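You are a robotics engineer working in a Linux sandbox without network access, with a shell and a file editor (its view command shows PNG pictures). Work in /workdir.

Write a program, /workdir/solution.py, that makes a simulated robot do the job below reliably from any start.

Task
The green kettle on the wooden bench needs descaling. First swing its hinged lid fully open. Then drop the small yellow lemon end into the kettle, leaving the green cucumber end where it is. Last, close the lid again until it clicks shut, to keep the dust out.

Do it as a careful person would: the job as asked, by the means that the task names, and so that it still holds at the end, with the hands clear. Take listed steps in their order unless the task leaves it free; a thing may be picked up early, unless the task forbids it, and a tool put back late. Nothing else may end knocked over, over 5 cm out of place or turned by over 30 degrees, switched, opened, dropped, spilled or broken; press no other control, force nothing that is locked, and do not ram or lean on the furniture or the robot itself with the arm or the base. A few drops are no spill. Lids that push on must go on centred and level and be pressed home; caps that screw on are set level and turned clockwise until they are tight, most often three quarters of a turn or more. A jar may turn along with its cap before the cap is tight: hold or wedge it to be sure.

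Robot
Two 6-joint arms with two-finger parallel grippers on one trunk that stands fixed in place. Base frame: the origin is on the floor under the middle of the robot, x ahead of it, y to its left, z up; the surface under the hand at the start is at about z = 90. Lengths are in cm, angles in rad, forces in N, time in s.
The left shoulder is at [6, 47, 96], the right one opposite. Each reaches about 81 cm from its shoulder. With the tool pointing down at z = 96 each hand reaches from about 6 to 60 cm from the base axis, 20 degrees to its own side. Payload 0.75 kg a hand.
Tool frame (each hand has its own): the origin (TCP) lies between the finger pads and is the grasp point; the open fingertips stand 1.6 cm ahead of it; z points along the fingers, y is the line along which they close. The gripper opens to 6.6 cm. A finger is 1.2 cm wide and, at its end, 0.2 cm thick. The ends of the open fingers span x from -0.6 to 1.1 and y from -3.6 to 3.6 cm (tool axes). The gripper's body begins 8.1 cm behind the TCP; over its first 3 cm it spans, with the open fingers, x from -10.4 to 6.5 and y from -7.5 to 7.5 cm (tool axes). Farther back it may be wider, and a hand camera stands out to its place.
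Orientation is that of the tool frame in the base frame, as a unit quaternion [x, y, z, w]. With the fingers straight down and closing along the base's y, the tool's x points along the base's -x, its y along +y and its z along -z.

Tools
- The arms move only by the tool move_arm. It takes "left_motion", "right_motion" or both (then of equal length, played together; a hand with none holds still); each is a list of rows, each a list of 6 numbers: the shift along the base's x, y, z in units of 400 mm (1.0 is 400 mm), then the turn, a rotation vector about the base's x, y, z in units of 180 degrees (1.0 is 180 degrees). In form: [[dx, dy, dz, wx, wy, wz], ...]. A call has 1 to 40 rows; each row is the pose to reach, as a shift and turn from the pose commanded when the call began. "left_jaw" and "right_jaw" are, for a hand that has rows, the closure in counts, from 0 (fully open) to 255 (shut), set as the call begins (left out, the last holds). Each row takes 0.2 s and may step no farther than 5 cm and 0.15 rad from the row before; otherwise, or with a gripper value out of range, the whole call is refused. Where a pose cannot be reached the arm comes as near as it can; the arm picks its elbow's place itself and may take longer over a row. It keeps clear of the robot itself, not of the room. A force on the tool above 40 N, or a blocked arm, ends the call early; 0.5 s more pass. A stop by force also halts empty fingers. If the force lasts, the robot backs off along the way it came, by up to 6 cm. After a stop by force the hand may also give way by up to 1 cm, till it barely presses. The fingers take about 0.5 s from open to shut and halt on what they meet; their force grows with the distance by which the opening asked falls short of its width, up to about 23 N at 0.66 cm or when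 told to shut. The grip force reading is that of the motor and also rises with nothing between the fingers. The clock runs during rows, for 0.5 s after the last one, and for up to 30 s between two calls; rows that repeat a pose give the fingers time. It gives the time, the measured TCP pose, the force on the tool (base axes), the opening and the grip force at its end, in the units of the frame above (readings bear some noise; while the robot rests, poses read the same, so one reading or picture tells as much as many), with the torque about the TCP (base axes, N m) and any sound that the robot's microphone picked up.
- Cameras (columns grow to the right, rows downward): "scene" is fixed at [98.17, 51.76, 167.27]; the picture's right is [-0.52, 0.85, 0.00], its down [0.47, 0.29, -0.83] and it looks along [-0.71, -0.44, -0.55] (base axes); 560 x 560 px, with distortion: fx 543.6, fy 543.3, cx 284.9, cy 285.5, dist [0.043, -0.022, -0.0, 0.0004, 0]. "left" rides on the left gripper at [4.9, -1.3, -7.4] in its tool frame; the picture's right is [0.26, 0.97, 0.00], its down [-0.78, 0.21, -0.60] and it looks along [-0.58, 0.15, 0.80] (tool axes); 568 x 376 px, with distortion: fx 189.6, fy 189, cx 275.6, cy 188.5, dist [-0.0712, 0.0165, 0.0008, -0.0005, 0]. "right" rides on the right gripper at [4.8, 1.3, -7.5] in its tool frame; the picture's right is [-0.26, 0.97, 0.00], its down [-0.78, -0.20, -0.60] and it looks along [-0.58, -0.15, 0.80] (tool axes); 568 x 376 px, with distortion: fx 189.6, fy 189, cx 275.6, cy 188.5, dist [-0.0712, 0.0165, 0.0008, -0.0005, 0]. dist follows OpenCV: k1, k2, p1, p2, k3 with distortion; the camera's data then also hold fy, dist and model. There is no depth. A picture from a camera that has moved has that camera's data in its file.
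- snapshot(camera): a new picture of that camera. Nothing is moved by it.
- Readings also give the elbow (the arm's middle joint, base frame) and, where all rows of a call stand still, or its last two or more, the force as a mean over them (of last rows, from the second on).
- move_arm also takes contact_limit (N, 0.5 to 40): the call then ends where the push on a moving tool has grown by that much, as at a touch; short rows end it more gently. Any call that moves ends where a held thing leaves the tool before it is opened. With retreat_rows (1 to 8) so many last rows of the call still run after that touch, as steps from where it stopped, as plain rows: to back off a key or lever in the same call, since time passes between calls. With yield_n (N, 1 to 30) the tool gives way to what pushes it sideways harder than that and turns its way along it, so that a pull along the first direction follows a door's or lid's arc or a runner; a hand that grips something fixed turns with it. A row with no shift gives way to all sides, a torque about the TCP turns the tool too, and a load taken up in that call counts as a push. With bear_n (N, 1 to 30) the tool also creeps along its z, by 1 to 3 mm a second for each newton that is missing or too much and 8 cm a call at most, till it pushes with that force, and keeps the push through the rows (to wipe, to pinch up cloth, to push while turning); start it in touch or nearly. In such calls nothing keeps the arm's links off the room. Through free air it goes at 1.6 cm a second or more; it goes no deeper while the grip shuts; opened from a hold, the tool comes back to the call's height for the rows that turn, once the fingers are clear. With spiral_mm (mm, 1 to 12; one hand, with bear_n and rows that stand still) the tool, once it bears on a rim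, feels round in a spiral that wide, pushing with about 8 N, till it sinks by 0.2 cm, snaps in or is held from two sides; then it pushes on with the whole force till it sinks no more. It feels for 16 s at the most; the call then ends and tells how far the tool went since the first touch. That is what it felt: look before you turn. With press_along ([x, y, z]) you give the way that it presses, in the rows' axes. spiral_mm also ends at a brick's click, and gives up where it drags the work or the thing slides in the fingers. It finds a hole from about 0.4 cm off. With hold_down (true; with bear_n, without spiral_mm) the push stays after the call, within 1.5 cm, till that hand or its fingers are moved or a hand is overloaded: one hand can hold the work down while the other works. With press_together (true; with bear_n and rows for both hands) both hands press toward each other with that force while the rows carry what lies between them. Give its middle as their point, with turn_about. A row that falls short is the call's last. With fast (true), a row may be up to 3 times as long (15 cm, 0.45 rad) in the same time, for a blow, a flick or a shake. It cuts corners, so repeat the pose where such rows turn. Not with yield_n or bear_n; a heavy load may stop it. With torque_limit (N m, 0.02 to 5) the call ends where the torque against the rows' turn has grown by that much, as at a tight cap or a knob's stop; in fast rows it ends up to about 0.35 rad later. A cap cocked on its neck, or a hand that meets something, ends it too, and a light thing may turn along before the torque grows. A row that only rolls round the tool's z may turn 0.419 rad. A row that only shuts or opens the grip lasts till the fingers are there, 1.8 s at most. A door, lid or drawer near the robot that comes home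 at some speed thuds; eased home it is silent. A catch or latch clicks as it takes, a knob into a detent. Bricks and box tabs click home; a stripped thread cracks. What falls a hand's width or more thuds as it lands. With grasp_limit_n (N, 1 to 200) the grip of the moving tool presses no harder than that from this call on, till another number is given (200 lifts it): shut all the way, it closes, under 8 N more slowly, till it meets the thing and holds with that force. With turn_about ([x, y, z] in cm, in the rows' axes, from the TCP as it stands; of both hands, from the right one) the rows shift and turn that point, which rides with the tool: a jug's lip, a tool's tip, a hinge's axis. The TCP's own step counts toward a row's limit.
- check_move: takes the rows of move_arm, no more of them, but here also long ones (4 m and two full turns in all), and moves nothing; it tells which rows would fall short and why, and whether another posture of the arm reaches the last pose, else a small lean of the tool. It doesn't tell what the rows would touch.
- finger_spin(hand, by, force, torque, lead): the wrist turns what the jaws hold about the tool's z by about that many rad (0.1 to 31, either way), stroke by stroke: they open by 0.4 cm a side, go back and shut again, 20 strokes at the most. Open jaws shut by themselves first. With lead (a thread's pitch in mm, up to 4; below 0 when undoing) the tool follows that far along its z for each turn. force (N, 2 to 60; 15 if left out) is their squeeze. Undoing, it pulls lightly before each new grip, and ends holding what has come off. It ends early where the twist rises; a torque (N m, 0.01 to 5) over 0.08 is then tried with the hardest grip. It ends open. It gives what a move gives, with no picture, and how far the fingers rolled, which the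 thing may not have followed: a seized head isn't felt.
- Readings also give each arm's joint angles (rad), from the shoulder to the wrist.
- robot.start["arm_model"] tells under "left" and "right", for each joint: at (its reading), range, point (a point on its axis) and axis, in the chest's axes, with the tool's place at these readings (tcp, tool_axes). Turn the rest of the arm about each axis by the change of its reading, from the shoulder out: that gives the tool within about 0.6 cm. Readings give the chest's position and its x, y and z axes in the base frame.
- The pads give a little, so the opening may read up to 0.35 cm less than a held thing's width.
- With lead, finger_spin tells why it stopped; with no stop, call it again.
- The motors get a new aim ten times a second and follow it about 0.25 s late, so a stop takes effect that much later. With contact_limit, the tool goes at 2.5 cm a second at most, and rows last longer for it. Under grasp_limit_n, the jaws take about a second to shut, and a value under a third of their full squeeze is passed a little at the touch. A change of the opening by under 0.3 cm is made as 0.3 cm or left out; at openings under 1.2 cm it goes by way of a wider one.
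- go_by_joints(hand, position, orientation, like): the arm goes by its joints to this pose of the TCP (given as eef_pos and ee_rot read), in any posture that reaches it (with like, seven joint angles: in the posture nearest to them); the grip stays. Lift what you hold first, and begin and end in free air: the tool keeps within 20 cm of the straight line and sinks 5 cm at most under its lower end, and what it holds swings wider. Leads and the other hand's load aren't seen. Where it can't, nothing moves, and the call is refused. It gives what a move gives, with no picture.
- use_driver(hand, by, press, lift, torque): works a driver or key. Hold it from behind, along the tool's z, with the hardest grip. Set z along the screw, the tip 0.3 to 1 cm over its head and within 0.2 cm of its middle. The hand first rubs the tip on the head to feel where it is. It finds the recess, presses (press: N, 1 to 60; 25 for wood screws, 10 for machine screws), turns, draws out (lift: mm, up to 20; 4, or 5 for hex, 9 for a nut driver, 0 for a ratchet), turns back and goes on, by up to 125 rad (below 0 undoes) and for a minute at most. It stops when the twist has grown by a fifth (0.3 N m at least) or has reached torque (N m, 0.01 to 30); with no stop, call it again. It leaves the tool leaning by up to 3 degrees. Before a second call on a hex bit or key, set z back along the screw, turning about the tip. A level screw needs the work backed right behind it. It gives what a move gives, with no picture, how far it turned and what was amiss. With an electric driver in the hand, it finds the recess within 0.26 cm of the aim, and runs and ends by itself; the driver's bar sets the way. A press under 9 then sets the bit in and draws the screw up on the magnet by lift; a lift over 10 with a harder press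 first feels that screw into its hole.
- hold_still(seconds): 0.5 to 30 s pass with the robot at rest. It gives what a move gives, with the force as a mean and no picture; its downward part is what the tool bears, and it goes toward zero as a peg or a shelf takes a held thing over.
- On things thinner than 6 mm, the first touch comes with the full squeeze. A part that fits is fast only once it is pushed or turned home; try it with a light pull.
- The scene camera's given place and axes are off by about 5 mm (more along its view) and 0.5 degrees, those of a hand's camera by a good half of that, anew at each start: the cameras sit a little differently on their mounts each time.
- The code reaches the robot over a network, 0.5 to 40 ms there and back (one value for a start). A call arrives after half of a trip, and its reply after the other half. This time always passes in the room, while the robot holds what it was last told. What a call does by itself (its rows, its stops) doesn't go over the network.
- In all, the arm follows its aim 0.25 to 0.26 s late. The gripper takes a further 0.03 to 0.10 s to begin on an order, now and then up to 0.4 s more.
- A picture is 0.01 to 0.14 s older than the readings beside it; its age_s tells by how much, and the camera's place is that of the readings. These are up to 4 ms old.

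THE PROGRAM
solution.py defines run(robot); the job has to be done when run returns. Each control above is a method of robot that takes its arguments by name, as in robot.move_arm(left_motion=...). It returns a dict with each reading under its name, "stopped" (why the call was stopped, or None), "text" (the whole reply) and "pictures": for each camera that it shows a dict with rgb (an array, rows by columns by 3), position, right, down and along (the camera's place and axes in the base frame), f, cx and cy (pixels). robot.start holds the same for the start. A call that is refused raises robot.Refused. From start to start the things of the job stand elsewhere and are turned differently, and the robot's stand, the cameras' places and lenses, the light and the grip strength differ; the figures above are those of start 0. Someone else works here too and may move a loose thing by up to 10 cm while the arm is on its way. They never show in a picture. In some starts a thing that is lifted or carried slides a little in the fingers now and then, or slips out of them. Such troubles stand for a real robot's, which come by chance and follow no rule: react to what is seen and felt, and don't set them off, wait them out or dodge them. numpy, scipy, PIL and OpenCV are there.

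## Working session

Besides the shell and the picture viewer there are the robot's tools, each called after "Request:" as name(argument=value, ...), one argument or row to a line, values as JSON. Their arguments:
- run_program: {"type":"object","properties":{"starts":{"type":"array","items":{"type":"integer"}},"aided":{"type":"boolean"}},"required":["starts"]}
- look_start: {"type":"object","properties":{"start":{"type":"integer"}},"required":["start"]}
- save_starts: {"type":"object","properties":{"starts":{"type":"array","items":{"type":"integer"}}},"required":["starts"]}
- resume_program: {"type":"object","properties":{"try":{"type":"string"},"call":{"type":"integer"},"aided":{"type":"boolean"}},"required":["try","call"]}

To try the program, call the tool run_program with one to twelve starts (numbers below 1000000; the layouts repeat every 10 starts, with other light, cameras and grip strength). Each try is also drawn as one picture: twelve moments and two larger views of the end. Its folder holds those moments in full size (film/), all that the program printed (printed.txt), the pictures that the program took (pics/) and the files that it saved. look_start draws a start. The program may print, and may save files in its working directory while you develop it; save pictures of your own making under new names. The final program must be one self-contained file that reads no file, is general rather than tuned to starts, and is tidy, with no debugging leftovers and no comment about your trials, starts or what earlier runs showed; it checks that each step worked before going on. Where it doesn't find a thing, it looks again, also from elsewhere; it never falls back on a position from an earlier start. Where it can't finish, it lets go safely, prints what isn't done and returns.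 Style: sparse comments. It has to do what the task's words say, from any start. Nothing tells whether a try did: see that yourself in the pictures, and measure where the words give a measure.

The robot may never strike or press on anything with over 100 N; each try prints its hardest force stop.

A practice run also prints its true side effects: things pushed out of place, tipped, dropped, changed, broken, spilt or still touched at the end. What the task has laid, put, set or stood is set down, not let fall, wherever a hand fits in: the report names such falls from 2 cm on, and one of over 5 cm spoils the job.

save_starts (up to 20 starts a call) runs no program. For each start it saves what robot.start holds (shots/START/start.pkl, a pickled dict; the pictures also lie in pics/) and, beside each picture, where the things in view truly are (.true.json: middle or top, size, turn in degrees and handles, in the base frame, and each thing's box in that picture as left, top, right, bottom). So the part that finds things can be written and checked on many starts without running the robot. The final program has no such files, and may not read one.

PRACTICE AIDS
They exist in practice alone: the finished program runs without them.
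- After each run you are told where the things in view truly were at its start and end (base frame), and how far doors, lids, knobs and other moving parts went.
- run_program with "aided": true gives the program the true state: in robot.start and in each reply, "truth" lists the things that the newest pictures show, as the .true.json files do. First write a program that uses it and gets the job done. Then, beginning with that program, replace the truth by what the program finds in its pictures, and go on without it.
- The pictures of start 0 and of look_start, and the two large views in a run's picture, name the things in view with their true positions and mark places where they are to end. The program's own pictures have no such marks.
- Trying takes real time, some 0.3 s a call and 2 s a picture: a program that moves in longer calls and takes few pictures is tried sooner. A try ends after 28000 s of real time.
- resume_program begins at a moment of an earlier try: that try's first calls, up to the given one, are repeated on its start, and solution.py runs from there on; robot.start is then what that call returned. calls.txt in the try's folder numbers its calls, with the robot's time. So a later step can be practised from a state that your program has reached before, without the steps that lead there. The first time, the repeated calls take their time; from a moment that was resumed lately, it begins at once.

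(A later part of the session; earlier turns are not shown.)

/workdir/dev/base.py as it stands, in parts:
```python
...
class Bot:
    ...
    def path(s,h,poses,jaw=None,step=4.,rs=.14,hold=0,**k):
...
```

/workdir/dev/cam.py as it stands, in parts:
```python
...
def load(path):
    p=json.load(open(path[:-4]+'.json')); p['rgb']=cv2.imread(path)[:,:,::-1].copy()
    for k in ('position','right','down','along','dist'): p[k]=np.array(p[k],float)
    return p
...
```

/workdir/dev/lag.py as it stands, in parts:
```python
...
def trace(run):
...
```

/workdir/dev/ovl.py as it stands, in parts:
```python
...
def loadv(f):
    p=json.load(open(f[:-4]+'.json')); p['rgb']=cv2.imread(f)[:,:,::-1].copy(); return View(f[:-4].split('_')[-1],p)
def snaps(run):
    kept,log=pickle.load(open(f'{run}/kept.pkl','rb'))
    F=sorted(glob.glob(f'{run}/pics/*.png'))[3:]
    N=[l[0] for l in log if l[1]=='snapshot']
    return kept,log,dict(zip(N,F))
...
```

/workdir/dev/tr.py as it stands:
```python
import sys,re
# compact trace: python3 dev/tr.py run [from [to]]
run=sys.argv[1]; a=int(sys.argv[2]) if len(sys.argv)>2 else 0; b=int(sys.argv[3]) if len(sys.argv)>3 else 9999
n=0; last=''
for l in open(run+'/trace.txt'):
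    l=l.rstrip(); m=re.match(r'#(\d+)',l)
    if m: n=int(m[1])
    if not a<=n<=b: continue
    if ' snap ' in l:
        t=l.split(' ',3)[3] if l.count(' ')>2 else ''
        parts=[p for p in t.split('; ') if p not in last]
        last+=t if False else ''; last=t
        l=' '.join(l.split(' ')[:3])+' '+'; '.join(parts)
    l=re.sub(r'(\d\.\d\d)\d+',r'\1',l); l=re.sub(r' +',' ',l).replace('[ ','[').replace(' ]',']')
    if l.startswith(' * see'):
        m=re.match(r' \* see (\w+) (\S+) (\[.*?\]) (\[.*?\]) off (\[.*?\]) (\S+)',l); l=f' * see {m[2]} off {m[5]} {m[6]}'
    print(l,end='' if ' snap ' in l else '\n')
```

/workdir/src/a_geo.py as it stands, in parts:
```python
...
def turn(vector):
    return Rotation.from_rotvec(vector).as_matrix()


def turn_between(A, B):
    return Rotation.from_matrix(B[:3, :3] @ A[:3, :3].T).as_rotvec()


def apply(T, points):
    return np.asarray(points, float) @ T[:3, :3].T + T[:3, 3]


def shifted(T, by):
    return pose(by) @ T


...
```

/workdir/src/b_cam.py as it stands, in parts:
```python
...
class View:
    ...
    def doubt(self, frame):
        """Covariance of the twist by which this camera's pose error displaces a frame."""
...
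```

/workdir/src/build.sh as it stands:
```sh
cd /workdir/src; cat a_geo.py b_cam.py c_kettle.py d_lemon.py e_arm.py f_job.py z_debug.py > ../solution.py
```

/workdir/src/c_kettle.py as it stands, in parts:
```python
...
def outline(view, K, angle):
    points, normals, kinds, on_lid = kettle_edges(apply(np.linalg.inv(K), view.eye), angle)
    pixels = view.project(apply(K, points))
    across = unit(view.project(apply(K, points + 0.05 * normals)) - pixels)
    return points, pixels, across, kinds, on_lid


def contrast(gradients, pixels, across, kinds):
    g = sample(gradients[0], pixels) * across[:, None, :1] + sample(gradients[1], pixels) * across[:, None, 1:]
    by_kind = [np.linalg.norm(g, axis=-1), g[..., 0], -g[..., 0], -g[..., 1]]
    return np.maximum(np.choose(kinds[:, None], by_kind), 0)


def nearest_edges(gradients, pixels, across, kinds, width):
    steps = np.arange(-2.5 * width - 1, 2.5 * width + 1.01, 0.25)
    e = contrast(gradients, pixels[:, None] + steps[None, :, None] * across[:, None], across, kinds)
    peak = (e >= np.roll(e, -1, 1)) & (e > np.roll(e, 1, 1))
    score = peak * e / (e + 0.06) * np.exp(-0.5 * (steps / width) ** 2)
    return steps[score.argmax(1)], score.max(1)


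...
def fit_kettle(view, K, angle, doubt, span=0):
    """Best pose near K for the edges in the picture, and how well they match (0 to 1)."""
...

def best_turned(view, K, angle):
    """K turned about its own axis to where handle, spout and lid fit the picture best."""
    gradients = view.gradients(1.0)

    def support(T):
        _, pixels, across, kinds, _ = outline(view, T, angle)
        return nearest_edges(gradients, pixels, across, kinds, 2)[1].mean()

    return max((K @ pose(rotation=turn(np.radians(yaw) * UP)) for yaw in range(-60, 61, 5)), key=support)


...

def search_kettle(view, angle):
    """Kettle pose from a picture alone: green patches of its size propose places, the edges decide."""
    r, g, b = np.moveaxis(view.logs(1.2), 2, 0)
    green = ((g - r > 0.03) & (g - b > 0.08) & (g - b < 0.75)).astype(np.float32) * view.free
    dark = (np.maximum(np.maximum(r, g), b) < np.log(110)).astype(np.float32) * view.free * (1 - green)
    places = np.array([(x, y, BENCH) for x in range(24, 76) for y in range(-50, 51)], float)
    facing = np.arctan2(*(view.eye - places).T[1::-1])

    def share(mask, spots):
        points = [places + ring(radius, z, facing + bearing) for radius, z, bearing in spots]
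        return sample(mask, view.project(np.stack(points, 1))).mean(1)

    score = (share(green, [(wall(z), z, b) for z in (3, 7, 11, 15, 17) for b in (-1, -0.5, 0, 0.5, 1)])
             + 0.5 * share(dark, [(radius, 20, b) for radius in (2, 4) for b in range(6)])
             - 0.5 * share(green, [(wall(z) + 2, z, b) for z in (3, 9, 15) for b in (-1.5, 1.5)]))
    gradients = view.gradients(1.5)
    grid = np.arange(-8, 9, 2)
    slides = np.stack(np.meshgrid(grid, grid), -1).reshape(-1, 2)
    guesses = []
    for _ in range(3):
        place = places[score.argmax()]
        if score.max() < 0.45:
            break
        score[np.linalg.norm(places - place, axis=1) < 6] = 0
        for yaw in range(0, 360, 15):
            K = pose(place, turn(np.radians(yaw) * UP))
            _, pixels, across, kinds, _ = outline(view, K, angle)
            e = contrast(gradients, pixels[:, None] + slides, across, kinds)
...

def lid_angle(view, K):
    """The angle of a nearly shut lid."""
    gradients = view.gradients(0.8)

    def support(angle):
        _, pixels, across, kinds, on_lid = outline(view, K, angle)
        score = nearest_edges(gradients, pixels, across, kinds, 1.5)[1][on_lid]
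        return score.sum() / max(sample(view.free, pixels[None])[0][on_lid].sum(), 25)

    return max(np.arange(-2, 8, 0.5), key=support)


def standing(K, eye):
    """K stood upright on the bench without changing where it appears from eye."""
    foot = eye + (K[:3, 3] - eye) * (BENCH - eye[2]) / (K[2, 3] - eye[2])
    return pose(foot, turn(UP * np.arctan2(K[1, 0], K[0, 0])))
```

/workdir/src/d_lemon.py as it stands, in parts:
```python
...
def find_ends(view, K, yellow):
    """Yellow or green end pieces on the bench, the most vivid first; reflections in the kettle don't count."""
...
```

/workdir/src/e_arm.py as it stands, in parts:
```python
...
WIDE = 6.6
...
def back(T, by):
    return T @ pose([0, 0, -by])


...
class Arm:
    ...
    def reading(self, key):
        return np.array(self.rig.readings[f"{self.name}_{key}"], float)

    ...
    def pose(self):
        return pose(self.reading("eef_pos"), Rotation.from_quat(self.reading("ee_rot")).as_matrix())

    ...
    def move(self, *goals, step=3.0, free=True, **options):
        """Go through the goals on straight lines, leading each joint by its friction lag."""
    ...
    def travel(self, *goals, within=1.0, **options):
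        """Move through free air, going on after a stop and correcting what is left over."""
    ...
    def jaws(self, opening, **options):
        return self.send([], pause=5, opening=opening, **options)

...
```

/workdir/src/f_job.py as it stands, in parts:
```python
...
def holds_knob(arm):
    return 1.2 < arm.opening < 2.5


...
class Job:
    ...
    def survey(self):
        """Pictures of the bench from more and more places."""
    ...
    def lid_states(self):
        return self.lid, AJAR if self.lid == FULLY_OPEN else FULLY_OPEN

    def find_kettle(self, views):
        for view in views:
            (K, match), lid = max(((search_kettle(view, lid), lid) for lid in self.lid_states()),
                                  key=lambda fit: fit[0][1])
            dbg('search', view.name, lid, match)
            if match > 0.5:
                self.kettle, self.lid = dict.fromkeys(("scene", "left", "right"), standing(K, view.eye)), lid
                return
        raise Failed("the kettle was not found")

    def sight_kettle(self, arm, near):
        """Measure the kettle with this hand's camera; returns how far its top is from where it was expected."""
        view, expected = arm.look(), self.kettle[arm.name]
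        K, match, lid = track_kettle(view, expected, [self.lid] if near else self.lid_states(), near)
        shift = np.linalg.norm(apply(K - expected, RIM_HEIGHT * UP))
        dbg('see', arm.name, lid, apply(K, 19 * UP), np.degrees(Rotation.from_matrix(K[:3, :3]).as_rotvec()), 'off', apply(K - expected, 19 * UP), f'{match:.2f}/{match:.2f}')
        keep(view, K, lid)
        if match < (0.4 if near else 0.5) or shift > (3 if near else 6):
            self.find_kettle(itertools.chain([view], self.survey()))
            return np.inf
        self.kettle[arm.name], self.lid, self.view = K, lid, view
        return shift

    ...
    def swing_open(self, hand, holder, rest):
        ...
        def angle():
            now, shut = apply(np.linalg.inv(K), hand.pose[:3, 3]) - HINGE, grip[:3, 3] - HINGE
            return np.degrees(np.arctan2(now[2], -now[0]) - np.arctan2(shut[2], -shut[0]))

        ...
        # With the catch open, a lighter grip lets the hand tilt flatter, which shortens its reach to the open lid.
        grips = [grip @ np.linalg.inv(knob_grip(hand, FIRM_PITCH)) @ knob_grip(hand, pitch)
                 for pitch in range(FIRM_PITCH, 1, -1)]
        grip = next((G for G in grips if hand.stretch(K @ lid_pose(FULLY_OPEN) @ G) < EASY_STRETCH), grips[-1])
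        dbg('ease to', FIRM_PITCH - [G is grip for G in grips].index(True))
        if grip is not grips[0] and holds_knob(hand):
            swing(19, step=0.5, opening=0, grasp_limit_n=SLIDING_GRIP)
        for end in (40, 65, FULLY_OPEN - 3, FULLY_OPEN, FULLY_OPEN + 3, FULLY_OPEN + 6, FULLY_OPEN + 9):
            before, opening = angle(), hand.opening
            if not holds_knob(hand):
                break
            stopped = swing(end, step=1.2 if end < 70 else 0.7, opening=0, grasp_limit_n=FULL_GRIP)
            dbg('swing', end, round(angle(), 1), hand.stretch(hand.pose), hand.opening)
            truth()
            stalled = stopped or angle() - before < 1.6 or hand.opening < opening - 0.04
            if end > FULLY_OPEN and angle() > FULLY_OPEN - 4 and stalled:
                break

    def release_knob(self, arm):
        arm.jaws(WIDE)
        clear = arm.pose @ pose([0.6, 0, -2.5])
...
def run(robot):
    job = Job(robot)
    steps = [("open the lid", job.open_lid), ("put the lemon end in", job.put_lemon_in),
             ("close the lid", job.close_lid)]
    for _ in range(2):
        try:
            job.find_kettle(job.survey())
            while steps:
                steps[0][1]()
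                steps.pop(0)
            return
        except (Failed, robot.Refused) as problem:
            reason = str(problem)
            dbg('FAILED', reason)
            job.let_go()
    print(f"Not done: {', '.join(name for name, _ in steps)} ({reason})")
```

Request:
resume_program(
  try="023_start23",
  call=76,
  aided=true,
)

```text
start 23: the program crashed; ended at 122 s after 2 calls; force stops 0; side effects: kettle is still touched; picture: runs/025_start23/film.png
truly, at the start (base frame, cm): kettle lid middle [46.6, -1.0, 109.9], turned to -0.0 degrees (shut 0.0, open 82.0); lemon end middle [30.6, 9.9, 90.9], turned 4.0 degrees; kettle middle [49.4, -1.0, 99.8], turned 0.0 degrees; coffee bean tin middle [39.0, 61.0, 95.0], turned -90.0 degrees; cucumber end middle [40.0, 25.5, 90.9], turned 90.0 degrees; kitchen scale tare button middle [56.4, 53.5, 91.9], slid to -0.0 (shut 0.0, open 0.2); pasta drying rack middle [37.0, -79.0, 105.0], turned 0.0 degrees; washed lettuce leaf middle [59.0, -44.8, 92.7], turned 1.0 degrees; washed lettuce leaf middle [59.0, -52.6, 92.7], turned 7.0 degrees; beech board middle [59.0, -45.0, 90.7], turned -90.0 degrees; washed lettuce leaf middle [59.0, -37.0, 92.7], turned -5.0 degrees; pasta dough piece middle [54.5, -25.5, 90.8], turned -95.0 degrees; orange half middle [63.0, 38.0, 93.0], turned 90.0 degrees; orange half middle [63.0, 30.0, 93.0], turned 90.0 degrees; kitchen scale middle [65.0, 59.0, 90.9], turned -90.0 degrees
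truly, at the end (base frame, cm): kettle lid middle [45.9, -1.8, 110.2], turned to 2.8 degrees (shut 0.0, open 82.0); lemon end middle [30.6, 9.9, 90.9], turned 4.0 degrees; kettle middle [48.7, -2.4, 99.8], turned -10.0 degrees; kettle switch middle [49.5, -12.3, 92.3], turned to 0.0 degrees (shut 0.0, open 14.0); patty press handle middle [76.9, 5.0, 103.7], turned to -0.0 degrees (shut 0.0, open 104.0); pasta dough piece middle [54.5, -15.0, 90.8], turned -86.0 degrees; patty press middle [67.0, 5.0, 91.8], turned -90.0 degrees; juice glass middle [59.0, 19.5, 94.8], turned -90.0 degrees; ground beef ball middle [67.2, -17.0, 92.8], turned -97.0 degrees; cucumber end middle [40.0, 25.5, 90.9], turned 90.0 degrees; pasta dough piece middle [54.5, -25.5, 90.8], turned -95.0 degrees; small plate middle [70.0, -18.0, 90.9], turned -90.0 degrees; orange half middle [63.0, 30.0, 93.0], turned 90.0 degrees; orange half middle [71.0, 30.0, 93.0], turned 90.0 degrees
truly, parts that move: kettle lid turns from 0 (shut) to 82 (open) degrees: -0 at the start, -0 to 82 on the way, 2.8 at the end; kitchen scale tare button slides from 0 (shut) to 2 (open) mm: -0 at the start, -0 to -0 on the way, -0 at the end; kettle switch turns from 0 (shut) to 14 (open) degrees: -0 at the start, -0 to -0 on the way, 0 at the end; patty press handle turns from 0 (shut) to 104 (open) degrees: -0 at the start, -0 to -0 on the way, -0 at the end; front pasta drum turns from 0 (shut) to 360 (open) degrees: -0 at the start, -0 to -0 on the way, -0 at the end
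Traceback (most recent call last):
  File "solution.py", line 10, in run
    show(robot, f"{n} {[l for l in r['text'].splitlines() if l.startswith('heard')]}")
    ~~~~^^^^^^^^^^^^^^^^^^^^^^^^^^^^^^^^^^^^^^^^^^^^^^^^^^^^^^^^^^^^^^^^^^^^^^^^^^^^^^
  File "solution.py", line 6, in show
    print(tag, [(t['name'][7:], t.get('now'), t['centre']) for t in r['truth'] if t['name'] in ('kettle lid', 'kettle')], r['right_eef_pos'])
                                                                                                                          ~^^^^^^^^^^^^^^^^^
KeyError: 'right_eef_pos'
```

```bash
cd /workdir; cat > dev/mkresume.py <<'EOF'
# mkresume.py run call body.py : solution.py = library + body, with the arms' state as it was after that call
import sys,pickle,subprocess,re
run,n,body=sys.argv[1],int(sys.argv[2]),sys.argv[3]
subprocess.run(['sh','/workdir/src/build.sh'])
st=pickle.load(open('/workdir/shots/0/start.pkl','rb'))
kept,log=pickle.load(open(f'/workdir/runs/{run}/kept.pkl','rb'))
R={}
for m,k,a,r in log:
    if m<=n: R.update({x:y for x,y in r.items() if x!='truth'})
import numpy as np
R={k:(np.asarray(v).tolist() if isinstance(v,np.ndarray) else v) for k,v in R.items()}
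R['arm_model']=st['arm_model']
K={name:K.tolist() for m,name,K,l in kept if m<=n}
E=[[float(x) for x in re.findall(r'-?\d+\.\d*',l)] for l in open(f'/workdir/runs/{run}/trace.txt') if l.startswith('  * mount')]
open('/workdir/solution.py','a').write(f'''
_E = {E!r}
def mount_error(*a): return np.array(_E.pop(0))
def _job(robot):
    global View
    robot.start = dict({R!r}, pictures=dict(left=0, right=0))
    V, View = View, lambda *a: None
    job = Job(robot); View = V
    job.kettle = {{k: np.array(v) for k, v in {K!r}.items()}}; job.kettle['scene'] = job.kettle['left']
    return job
def lid(robot, tag=''):
    T = robot.snapshot(camera='scene')['truth']
    print(tag, [(t.get('now'), t['centre'], t.get('yaw')) for t in T if t['name'] in ('kettle lid', 'kettle')])
'''+open(body).read())
EOF
cat > /tmp/body.py <<'EOF'
def _run(robot):
    job = _job(robot); hand = job.arms[1]
    hand.aim = shifted(hand.pose, np.array([-.16, .67, -.46]))
    p0 = hand.pose
    def rel(tag): lid(robot, f'{tag} {apply(np.linalg.inv(p0), hand.pose[:3, 3])} {hand.reading("force")}')
    hand.move(hand.pose @ pose([0.5, 0, -0.3]), step=0.5, free=False); rel('pre')
    hand.jaws(WIDE); rel('open')
    clear = hand.pose @ pose([0.6, 0, -2.5])
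    hand.travel(clear, back(clear, 9), step=1, within=2); rel('gone')
EOF
python3 dev/mkresume.py 023_start23 76 /tmp/body.py
python3 - <<'EOF'
import glob,pickle,numpy as np
from scipy.spatial.transform import Rotation as R
np.set_printoptions(precision=2,suppress=True)
for run in sorted(glob.glob('/workdir/runs/019*')+glob.glob('/workdir/runs/02[023]*')):
    kept,log=pickle.load(open(run+'/kept.pkl','rb')); M=[x for x in log if x[1]=='move_arm']; out=[]
    for a,b in zip(M,M[1:]):
        for h in ('left','right'):
            if b[2].get(h+'_jaw')==0 and 1.2<a[3][h+'_opening']<2.3 and a[3][h+'_eef_pos'][2]>116:
                out.append(R.from_quat(a[3][h+'_ee_rot']).inv().apply(np.array(b[3][h+'_eef_pos'])-a[3][h+'_eef_pos']))
    print(run[14:],*out[:3])
EOF
```

```text
019_start10 [ 0.78  0.03 -0.45]
019_start12 [-0.   -0.01 -0.01]
019_start14 [0.27 0.64 0.13]
019_start7 [-0.01  0.35 -0.08]
019_start8
019_start9 [-0.    0.02 -0.01]
020_start11 [ 0.   -0.07 -0.01]
020_start13 [ 0.   -0.02 -0.01]
020_start15 [-0.   -0.17 -0.04]
020_start16 [0.17 0.02 0.23]
020_start17 [0. 0. 0.]
020_start18 [0. 0. 0.]
020_start19 [-0.03  0.22 -0.02]
020_start20 [0.   0.05 0.01]
020_start21 [-0.06 -0.09 -0.  ]
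020_start22 [ 0.    0.01 -0.01]
022_start18
022_start24 [0.15 0.36 0.26]
022_start27 [ 0.    0.04 -0.01]
022_start32 [0.05 0.56 0.18]
023_start23 [-0.21  0.56  0.57] [-0.28  0.49  0.48] [-0.34  0.37  0.48]
023_start30 [-0.02  0.01 -0.02]
023_start35 [ 0.03 -0.22 -0.04]
023_start36 [-0.18 -0.92  0.54]
```

Request:
resume_program(
  try="023_start23",
  call=76,
  aided=true,
)

```text
start 23: the program ran to its end; ended at 127 s after 7 calls; force stops 0; side effects: kettle is still touched; picture: runs/026_start23/film.png
truly, at the start (base frame, cm): kettle lid middle [46.6, -1.0, 109.9], turned to -0.0 degrees (shut 0.0, open 82.0); lemon end middle [30.6, 9.9, 90.9], turned 4.0 degrees; kettle middle [49.4, -1.0, 99.8], turned 0.0 degrees; coffee bean tin middle [39.0, 61.0, 95.0], turned -90.0 degrees; cucumber end middle [40.0, 25.5, 90.9], turned 90.0 degrees; kitchen scale tare button middle [56.4, 53.5, 91.9], slid to -0.0 (shut 0.0, open 0.2); pasta drying rack middle [37.0, -79.0, 105.0], turned 0.0 degrees; washed lettuce leaf middle [59.0, -44.8, 92.7], turned 1.0 degrees; washed lettuce leaf middle [59.0, -52.6, 92.7], turned 7.0 degrees; beech board middle [59.0, -45.0, 90.7], turned -90.0 degrees; washed lettuce leaf middle [59.0, -37.0, 92.7], turned -5.0 degrees; pasta dough piece middle [54.5, -25.5, 90.8], turned -95.0 degrees; orange half middle [63.0, 38.0, 93.0], turned 90.0 degrees; orange half middle [63.0, 30.0, 93.0], turned 90.0 degrees; kitchen scale middle [65.0, 59.0, 90.9], turned -90.0 degrees
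truly, at the end (base frame, cm): kettle lid middle [50.8, -2.7, 115.7], turned to 81.8 degrees (shut 0.0, open 82.0); lemon end middle [30.6, 9.9, 90.9], turned 4.0 degrees; kettle middle [48.7, -2.4, 99.8], turned -10.0 degrees; pasta dough piece middle [54.5, -15.0, 90.8], turned -86.0 degrees; ground beef ball middle [67.2, -17.0, 92.8], turned -97.0 degrees; pasta dough piece middle [54.5, -25.5, 90.8], turned -95.0 degrees; small plate middle [70.0, -18.0, 90.9], turned -90.0 degrees; juice glass middle [59.0, 19.5, 94.8], turned -90.0 degrees; washed lettuce leaf middle [59.0, -37.0, 92.7], turned -5.0 degrees; patty press middle [67.0, 5.0, 91.8], turned -90.0 degrees; walnut middle [74.4, -31.1, 92.1], turned -98.0 degrees; wooden bowl middle [75.0, -33.0, 92.3], turned -90.0 degrees; walnut middle [77.3, -31.2, 92.0], turned 120.0 degrees; walnut middle [75.5, -35.5, 92.1], turned 0.0 degrees; washed lettuce leaf middle [59.0, -44.8, 92.7], turned 1.0 degrees; beech board middle [59.0, -45.0, 90.7], turned -90.0 degrees
truly, parts that move: kettle lid turns from 0 (shut) to 82 (open) degrees: -0 at the start, -0 to 82 on the way, 81.8 at the end; kitchen scale tare button slides from 0 (shut) to 2 (open) mm: -0 at the start, -0 to -0 on the way, -0 at the end; kettle switch turns from 0 (shut) to 14 (open) degrees: 0 at the start, 0 to 0 on the way, 0 at the end
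pre [ 0.03 -0.   -0.03] [-28.9 -13.8 -10.2] [(82.0, [50.9, -2.6, 115.7], None), (None, [48.7, -2.4, 99.8], -10.0)]
open [ 0.32 -0.51 -0.23] [-22.8 -11.6  -5.7] [(81.8, [50.8, -2.7, 115.7], None), (None, [48.7, -2.4, 99.8], -10.0)]
gone [  1.16   0.05 -11.85] [-0.9 -0.5  4.3] [(81.8, [50.8, -2.7, 115.7], None), (None, [48.7, -2.4, 99.8], -10.0)]
```

```bash
cd /workdir; python3 - <<'EOF'
s=open('src/f_job.py').read()
def rep(a,b):
    global s
    assert s.count(a)==1,(s.count(a),a)
    s=s.replace(a,b)
rep('''            before, opening = angle(), hand.opening
            if not holds_knob(hand):
                break
''','''            before, opening = angle(), hand.opening
            if not holds_knob(hand):
                return
''')
rep('''            if end > FULLY_OPEN and angle() > FULLY_OPEN - 4 and stalled:
                break
''','''            if end > FULLY_OPEN and angle() > FULLY_OPEN - 4 and stalled:
                break
        if not stopped:  # makes the soft arm spring away from the lid when it lets go
            hand.move(hand.pose @ pose([0.5, 0, -0.3]), step=0.5, free=False)
''')
open('src/f_job.py','w').write(s)
EOF
python3 dev/tr.py runs/023_start35 1 48 | cut -c1-140
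```

```text
#1 snap scene lid -0.0; lem [35.9, 28.2, 90.9] 5.0; ket [49.4, 4.0, 99.8] 0.0 * search scene 0.0 0.69
 * INJECTED kettle [1.62 7.78 0.]
#2 go_b l [48.56 55.2 124.18] F [0. -1. 7.] op 6.59
#3 go_b l [54.35 41.67 133.43] F [-1. -1. 3.] op 6.59
#4 go_b l [42.1 27.76 120.59] F [-0. -1. 5.] op 6.59
#5 snap left  * see 0.0 off [-2.03 -7.15 1.54] 0.69/0.69
 * search left 0.0 0.58
#6 move l [50.5 21.11 120.27] F [-25. 3. -11.] op 6.59
 * resync False [182.15 1367.32 0. -297.51 899.8 -147.06 1140.72]
#7 go_b l [50.65 21.06 119.93] F [-9. 2. -0.] op 6.59
#8 move l [51.2 20.87 117.91] F [2. -1. 4.] op 6.59
 * resync False [178.98 1330.16 0. -319.18 898.75 -140.37 1120.55]
#9 go_b l [51.38 20.85 117.36] F [-27. 4. -11.] op 6.59
#10 move l [51.73 20.62 115.79] F [1. -0. 5.] op 6.59
 * resync False [175.47 1300.11 0. -344.13 899. -138.58 1105.08]
#11 go_b l [51.88 20.63 115.28] F [-18. 2. -4.] op 6.59
#12 snap left  * see 0.0 off [-1.98 2.27 1.49] 0.58/0.58
#13 go_b r [51.29 -38.3 123.48] F [-14. -1. -12.] op 6.59
#14 go_b r [63.6 -41.39 137.16] F [-17. 1. -6.] op 6.59
#15 go_b r [65.87 -55.28 136.47] F [-23. -2. -11.] op 6.59
#16 go_b r [60.04 -60.69 119.83] F [-26. -3. -12.] op 6.59
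#17 go_b r [56.45 -23.17 119.64] F [-5. -5. -2.] op 6.59
#18 go_b r [29.78 3.56 119.4] F [1. 15. 9.] op 6.59
#19 snap right  * see 0.0 off [-0.81 1.98 1.19] 0.62/0.62
#20 go_b r [37.31 -5.34 137.68] F [9. 26. 8.] op 6.59
#21 go_b r [31.34 -5.79 146.5] F [10. 17. 5.] op 6.59
#22 go_b r [31.34 -2.48 136.82] F [15. 12. 7.] op 6.59
#23 go_b r [41.33 -11.69 120.6] F [16. 8. 8.] op 6.59
#24 snap right  * see 0.0 off [-0.18 -0.02 -1.65] 0.60/0.60
#25 move l [52.03 20.57 114.02] F [0. 0. 3.] op 6.59
 * resync False [184.65 1291.1 0. -381.97 986.44 -170.1 1050.89]
#26 go_b l [52.16 20.52 113.72] F [-0. -0. 4.] op 6.59
#27 move l [52.39 20.38 112.36] F [2. -1. 5.] op 6.59
 * resync False [181.72 1262.35 0. -389.91 987.5 -167.67 1036.34]
#28 go_b l [52.45 20.39 111.96] F [-13. 2. -1.] op 6.59
#29 move l [52.58 20.26 110.57] F [-22. 3. -5.] op 6.59
 * resync False [179.63 1240.32 0. -415.65 989.11 -165.61 1027.72]
#30 go_b l [52.7 20.23 110.16] F [-7. 1. 1.] op 6.59
#31 snap left  * see 0.0 off [-0.27 0.58 0.29] 0.57/0.57
#32 move l [52.6 20.11 110.02] F [-6. 1. 0.] op 6.59
 * resync False [316.55 1087.95 0. -419.12 873.35 -279.28 867.02]
#33 go_b l [52.68 20.08 109.69] F [-2. -0. 4.] op 6.59
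#34 move l [52.64 19.99 109.67] F [-5. 1. 2.] op 6.59
 * resync False [313.96 1080.12 0. -415.15 876.28 -278.39 867.34]
#35 go_b l [52.68 19.98 109.28] F [-4. 0. 4.] op 6.59
#36 move l [52.63 19.86 109.08] F [-15. 3. -1.] op 6.59
 * resync False [310.93 1074.68 0. -423.6 881.76 -279.41 874.77]
#37 go_b l [52.7 19.85 108.74] F [-1. 0. 4.] op 6.59
#38 snap left  * see 0.0 off [-0.1 0.18 -0.12] 0.54/0.54
#39 move l [52.59 19.71 108.49] F [5. -0. 4.] op 0.0
 * resync False [297.58 906.95 0. -429. 777.96 -409.57 686.79]
#40 go_b l [52.62 19.73 108.05] F [-8. 2. 2.] op 0.0
#41 move l [52.58 19.58 108.01] F [-4. 0. 2.] op 0.0
 * resync False [294.56 901.52 0. -433.29 783.15 -410.5 689.05]
#42 go_b l [52.63 19.59 107.68] F [0. 1. 4.] op 0.0
#43 move l [52.56 19.48 107.63] F [1. 1. 4.] op 0.0
 * resync False [292.34 898.75 0. -440.06 786.84 -412.4 695.99]
#44 go_b l [52.63 19.47 107.28] F [-1. -0. 4.] op 0.0
 * FAILED the left hand did not get to its place
#45 move l [52.62 19.48 107.29] F [12. -2. 3.] op 0.0
 * resync False [-0.34 11.98 0. -143.19 35.44 -36.98 103.6]
#46 go_b l [52.66 19.47 106.98] F [-0. 0. 4.] op 0.0
#47 move r [41.25 -11.94 120.61] F [6. 3. 1.] op 6.59
#48 snap scene  * search scene 0.0 0.69
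```

```bash
cd /workdir; python3 - <<'EOF'
s=open('src/c_kettle.py').read()
a=s.index('def best_turned'); b=s.index('def search_kettle')
s=s[:a]+'''def best_fit(fits):
    return max(fits, key=lambda fit: fit[1])


def track_kettle(view, K, angles, span):
    """The (pose, match, lid angle) near K that fits best."""
    return best_fit((*fit_kettle(view, K, angle, view.doubt(K), span), angle) for angle in angles)


def follow_turn(view, fit, angles):
    """The fit turned about the kettle's axis, if handle, spout and lid then match clearly better."""
    gradients = view.gradients(1.0)

    def support(K, angle):
        _, pixels, across, kinds, _ = outline(view, K, angle)
        return nearest_edges(gradients, pixels, across, kinds, 2)[1].mean()

    for _ in range(3):
        turned = [fit[0] @ pose(rotation=turn(np.radians(yaw) * UP)) for yaw in range(0, 360, 6)]
        other = best_fit(track_kettle(view, max(turned, key=lambda K: support(K, angle)), [angle], 8)
                         for angle in angles)
        if other[1] < fit[1] + 0.02:
            break
        fit = other
    return fit


'''+s[b:]
s=s.replace('''def search_kettle(view, angle):
    """Kettle pose from a picture alone: green patches of its size propose places, the edges decide."""''','''def search_kettle(view, angles):
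    """(Pose, match, lid angle) from a picture alone: green patches propose places, the edges decide."""''')
a=s.index('    guesses = []\n'); b=s.index('def lid_angle')
s=s[:a]+'''    candidates = []
    while score.max() > 0.45 and len(candidates) < 3:
        place = places[score.argmax()]
        score[np.linalg.norm(places - place, axis=1) < 6] = 0
        candidates += [[pose(place, turn(np.radians(yaw) * UP)) for yaw in range(0, 360, 15)]]
    if not candidates:
        return None, 0.0, None

    def support(K, angle):
        _, pixels, across, kinds, _ = outline(view, K, angle)
        e = contrast(gradients, pixels[:, None] + slides, across, kinds)
        return (e / (e + 0.05)).mean(0).max()

    on_bench = np.diag([3, 3, 0, 0, 0, 0.2]) ** 2
    span = 10 if view.name == "scene" else 20
    fit = best_fit((*fit_kettle(view, K, angle, view.doubt(K) + on_bench, span), angle) for angle in angles
                   for K in sorted(sum(candidates, []), key=lambda K: -support(K, angle))[:4])
    return follow_turn(view, fit, angles)


'''+s[b:]
open('src/c_kettle.py','w').write(s)

s=open('src/f_job.py').read()
def rep(a,b):
    global s
    assert s.count(a)==1,(s.count(a),a)
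    s=s.replace(a,b)
rep('''    def find_kettle(self, views):
        for view in views:
            (K, match), lid = max(((search_kettle(view, lid), lid) for lid in self.lid_states()),
                                  key=lambda fit: fit[0][1])
''','''    def find_kettle(self):
        for view in self.survey():
            K, match, lid = search_kettle(view, self.lid_states())
''')
rep('''        K, match, lid = track_kettle(view, expected, [self.lid] if near else self.lid_states(), near)
''','''        if near:
            K, match, lid = track_kettle(view, expected, [self.lid], 16)
        else:
            K, match, lid = follow_turn(view, track_kettle(view, expected, self.lid_states(), 36), self.lid_states())
''')
rep("self.find_kettle(itertools.chain([view], self.survey()))","self.find_kettle()")
rep("job.find_kettle(job.survey())","job.find_kettle()")
open('src/f_job.py','w').write(s)
EOF
cat > dev/t_search.py <<'EOF'
import sys,time,random; sys.path.insert(0,'/workdir/dev')
from ovl import *
cv2.setNumThreads(1)
random.seed(2); C=[]
for run in sorted(glob.glob('runs/019*')+glob.glob('runs/02[02]*')):
    kept,log,F=snaps(run); prev=None
    for n,name,K,lid in kept:
        if n in F and [l for l in open(run+'/trace.txt').read().split(f'#{n} snap')[1].split('\n')[1:2] if ' see ' in l]: C.append((run,n,F[n],K,lid))
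random.shuffle(C); k=bad=0; mode,N=sys.argv[1],int(sys.argv[2]); t=time.time(); low=0
for run,n,f,K,lid in C:
    v=loadv(f); d=np.linalg.norm(v.eye-apply(K,19*UP))
    if d<24: continue
    k+=1
    if k>N: break
    if mode=='track': K2,m,l=follow_turn(v,(K,fit_kettle(v,K,lid,v.doubt(K))[1],lid),(lid,2.9 if lid==82 else 82))
    else: K2,m,l=search_kettle(v,(0,82))
    if m<=.5: low+=1; continue
    yaw=np.degrees(turn_between(K,K2)[2])
    if abs(yaw)>6 or (l>40)!=(lid>40): bad+=1; print(run[5:],n,f'lid {lid:.0f}->{l:.0f} yaw {yaw:.0f} {m:.2f}',apply(K2-K,19*UP))
print(mode,k-1,'bad',bad,'low',low,f'{(time.time()-t)/k:.1f}s')
EOF
(OMP_NUM_THREADS=1 OPENBLAS_NUM_THREADS=1 python3 dev/t_search.py track 230 > /tmp/t1.txt 2>&1 &  OMP_NUM_THREADS=1 OPENBLAS_NUM_THREADS=1 python3 dev/t_search.py search 50 > /tmp/t2.txt 2>&1; wait); cat /tmp/t1.txt /tmp/t2.txt
```

```text
track 230 bad 0 low 0 1.1s
019_start8 100 lid 3->0 yaw -90 0.54 [0.06 0.86 0.72]
020_start22 96 lid 3->82 yaw 62 0.52 [ 0.14 -1.07 -1.32]
019_start8 6 lid 0->0 yaw -45 0.55 [-0.14  0.48  0.19]
search 50 bad 3 low 2 4.5s
```

```bash
cd /workdir; python3 - <<'EOF'
s=open('src/f_job.py').read()
s=s.replace("            if match > 0.5:\n",'            if match > (0.5 if view.name == "scene" else 0.56):\n')
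open('src/f_job.py','w').write(s)
EOF
cat > dev/t_scene2.py <<'EOF'
import sys; sys.path.insert(0,'/workdir/dev')
from ovl import *
exec(open('/workdir/src/d_lemon.py').read())
for s in range(int(sys.argv[1]),20,2):
    f=f'/workdir/shots/{s}/pics/000_scene.png'; v=loadv(f); T={t['name']:np.array(t['centre']) for t in json.load(open(f[:-4]+'.true.json'))['things']}
    K,m,l=search_kettle(v,(0,82)); K=standing(K,v.eye)
    print(s,f'{m:.2f}',l,K[:2,3]-[46.3,T['kettle'][1]],f'{np.degrees(np.arctan2(K[1,0],K[0,0])):.1f}',*[(p-T.get('lemon end',0))[:2] for p in find_ends(v,K,True)])
EOF
export OMP_NUM_THREADS=1 OPENBLAS_NUM_THREADS=1; (python3 dev/t_scene2.py 0 > /tmp/t1.txt 2>&1 & python3 dev/t_scene2.py 1 > /tmp/t2.txt 2>&1; wait); paste /tmp/t1.txt /tmp/t2.txt; sh src/build.sh
```

```text
0 0.71 0 [-0.88 -0.18] -0.3 [-0.4   0.23]	1 0.66 0 [-0.65  0.88] 0.5 [-0.75  1.18]
2 0.70 0 [-0.4  -0.08] 0.3 [-0.43 -0.48]	3 0.69 0 [ 2.12 -1.06] -0.9 [ 1.67 -0.44]
4 0.71 0 [0.73 0.42] 0.1 [0.67 0.35]	5 0.66 0 [-0.46  0.61] 0.4 [-0.43  0.77]
6 0.70 0 [ 3.38 -1.21] 0.0 [ 2.65 -0.6 ]	7 0.68 0 [-0.08  1.21] 0.3 [-0.14  1.16]
8 0.74 0 [ 0.65 -0.88] -0.3 [ 0.64 -1.27]	9 0.73 0 [-0.16  0.39] 0.1 [0.29 0.61]
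10 0.72 0 [0.19 1.02] 0.1 [0.17 1.22]	11 0.72 0 [-0.65  1.03] 0.1 [-0.68  0.86]
12 0.69 0 [0.13 0.18] 0.4 [ 0.05 -0.08]	13 0.70 0 [ 0.45 -0.18] -0.4 [ 0.89 -0.72]
14 0.73 0 [-0.29 -1.34] -0.5 [-0.17 -0.57]	15 0.72 0 [ 0.37 -1.51] -0.2 [ 0.66 -0.75]
16 0.70 0 [-0.06 -1.12] -0.6 [-0.05 -0.62]	17 0.69 0 [ 0.37 -1.07] -0.3 [ 0.05 -0.5 ]
18 0.74 0 [ 0.69 -0.11] 0.3 [0.82 0.19]	19 0.68 0 [-0.45  1.27] 0.3 [-0.62  1.23]
```

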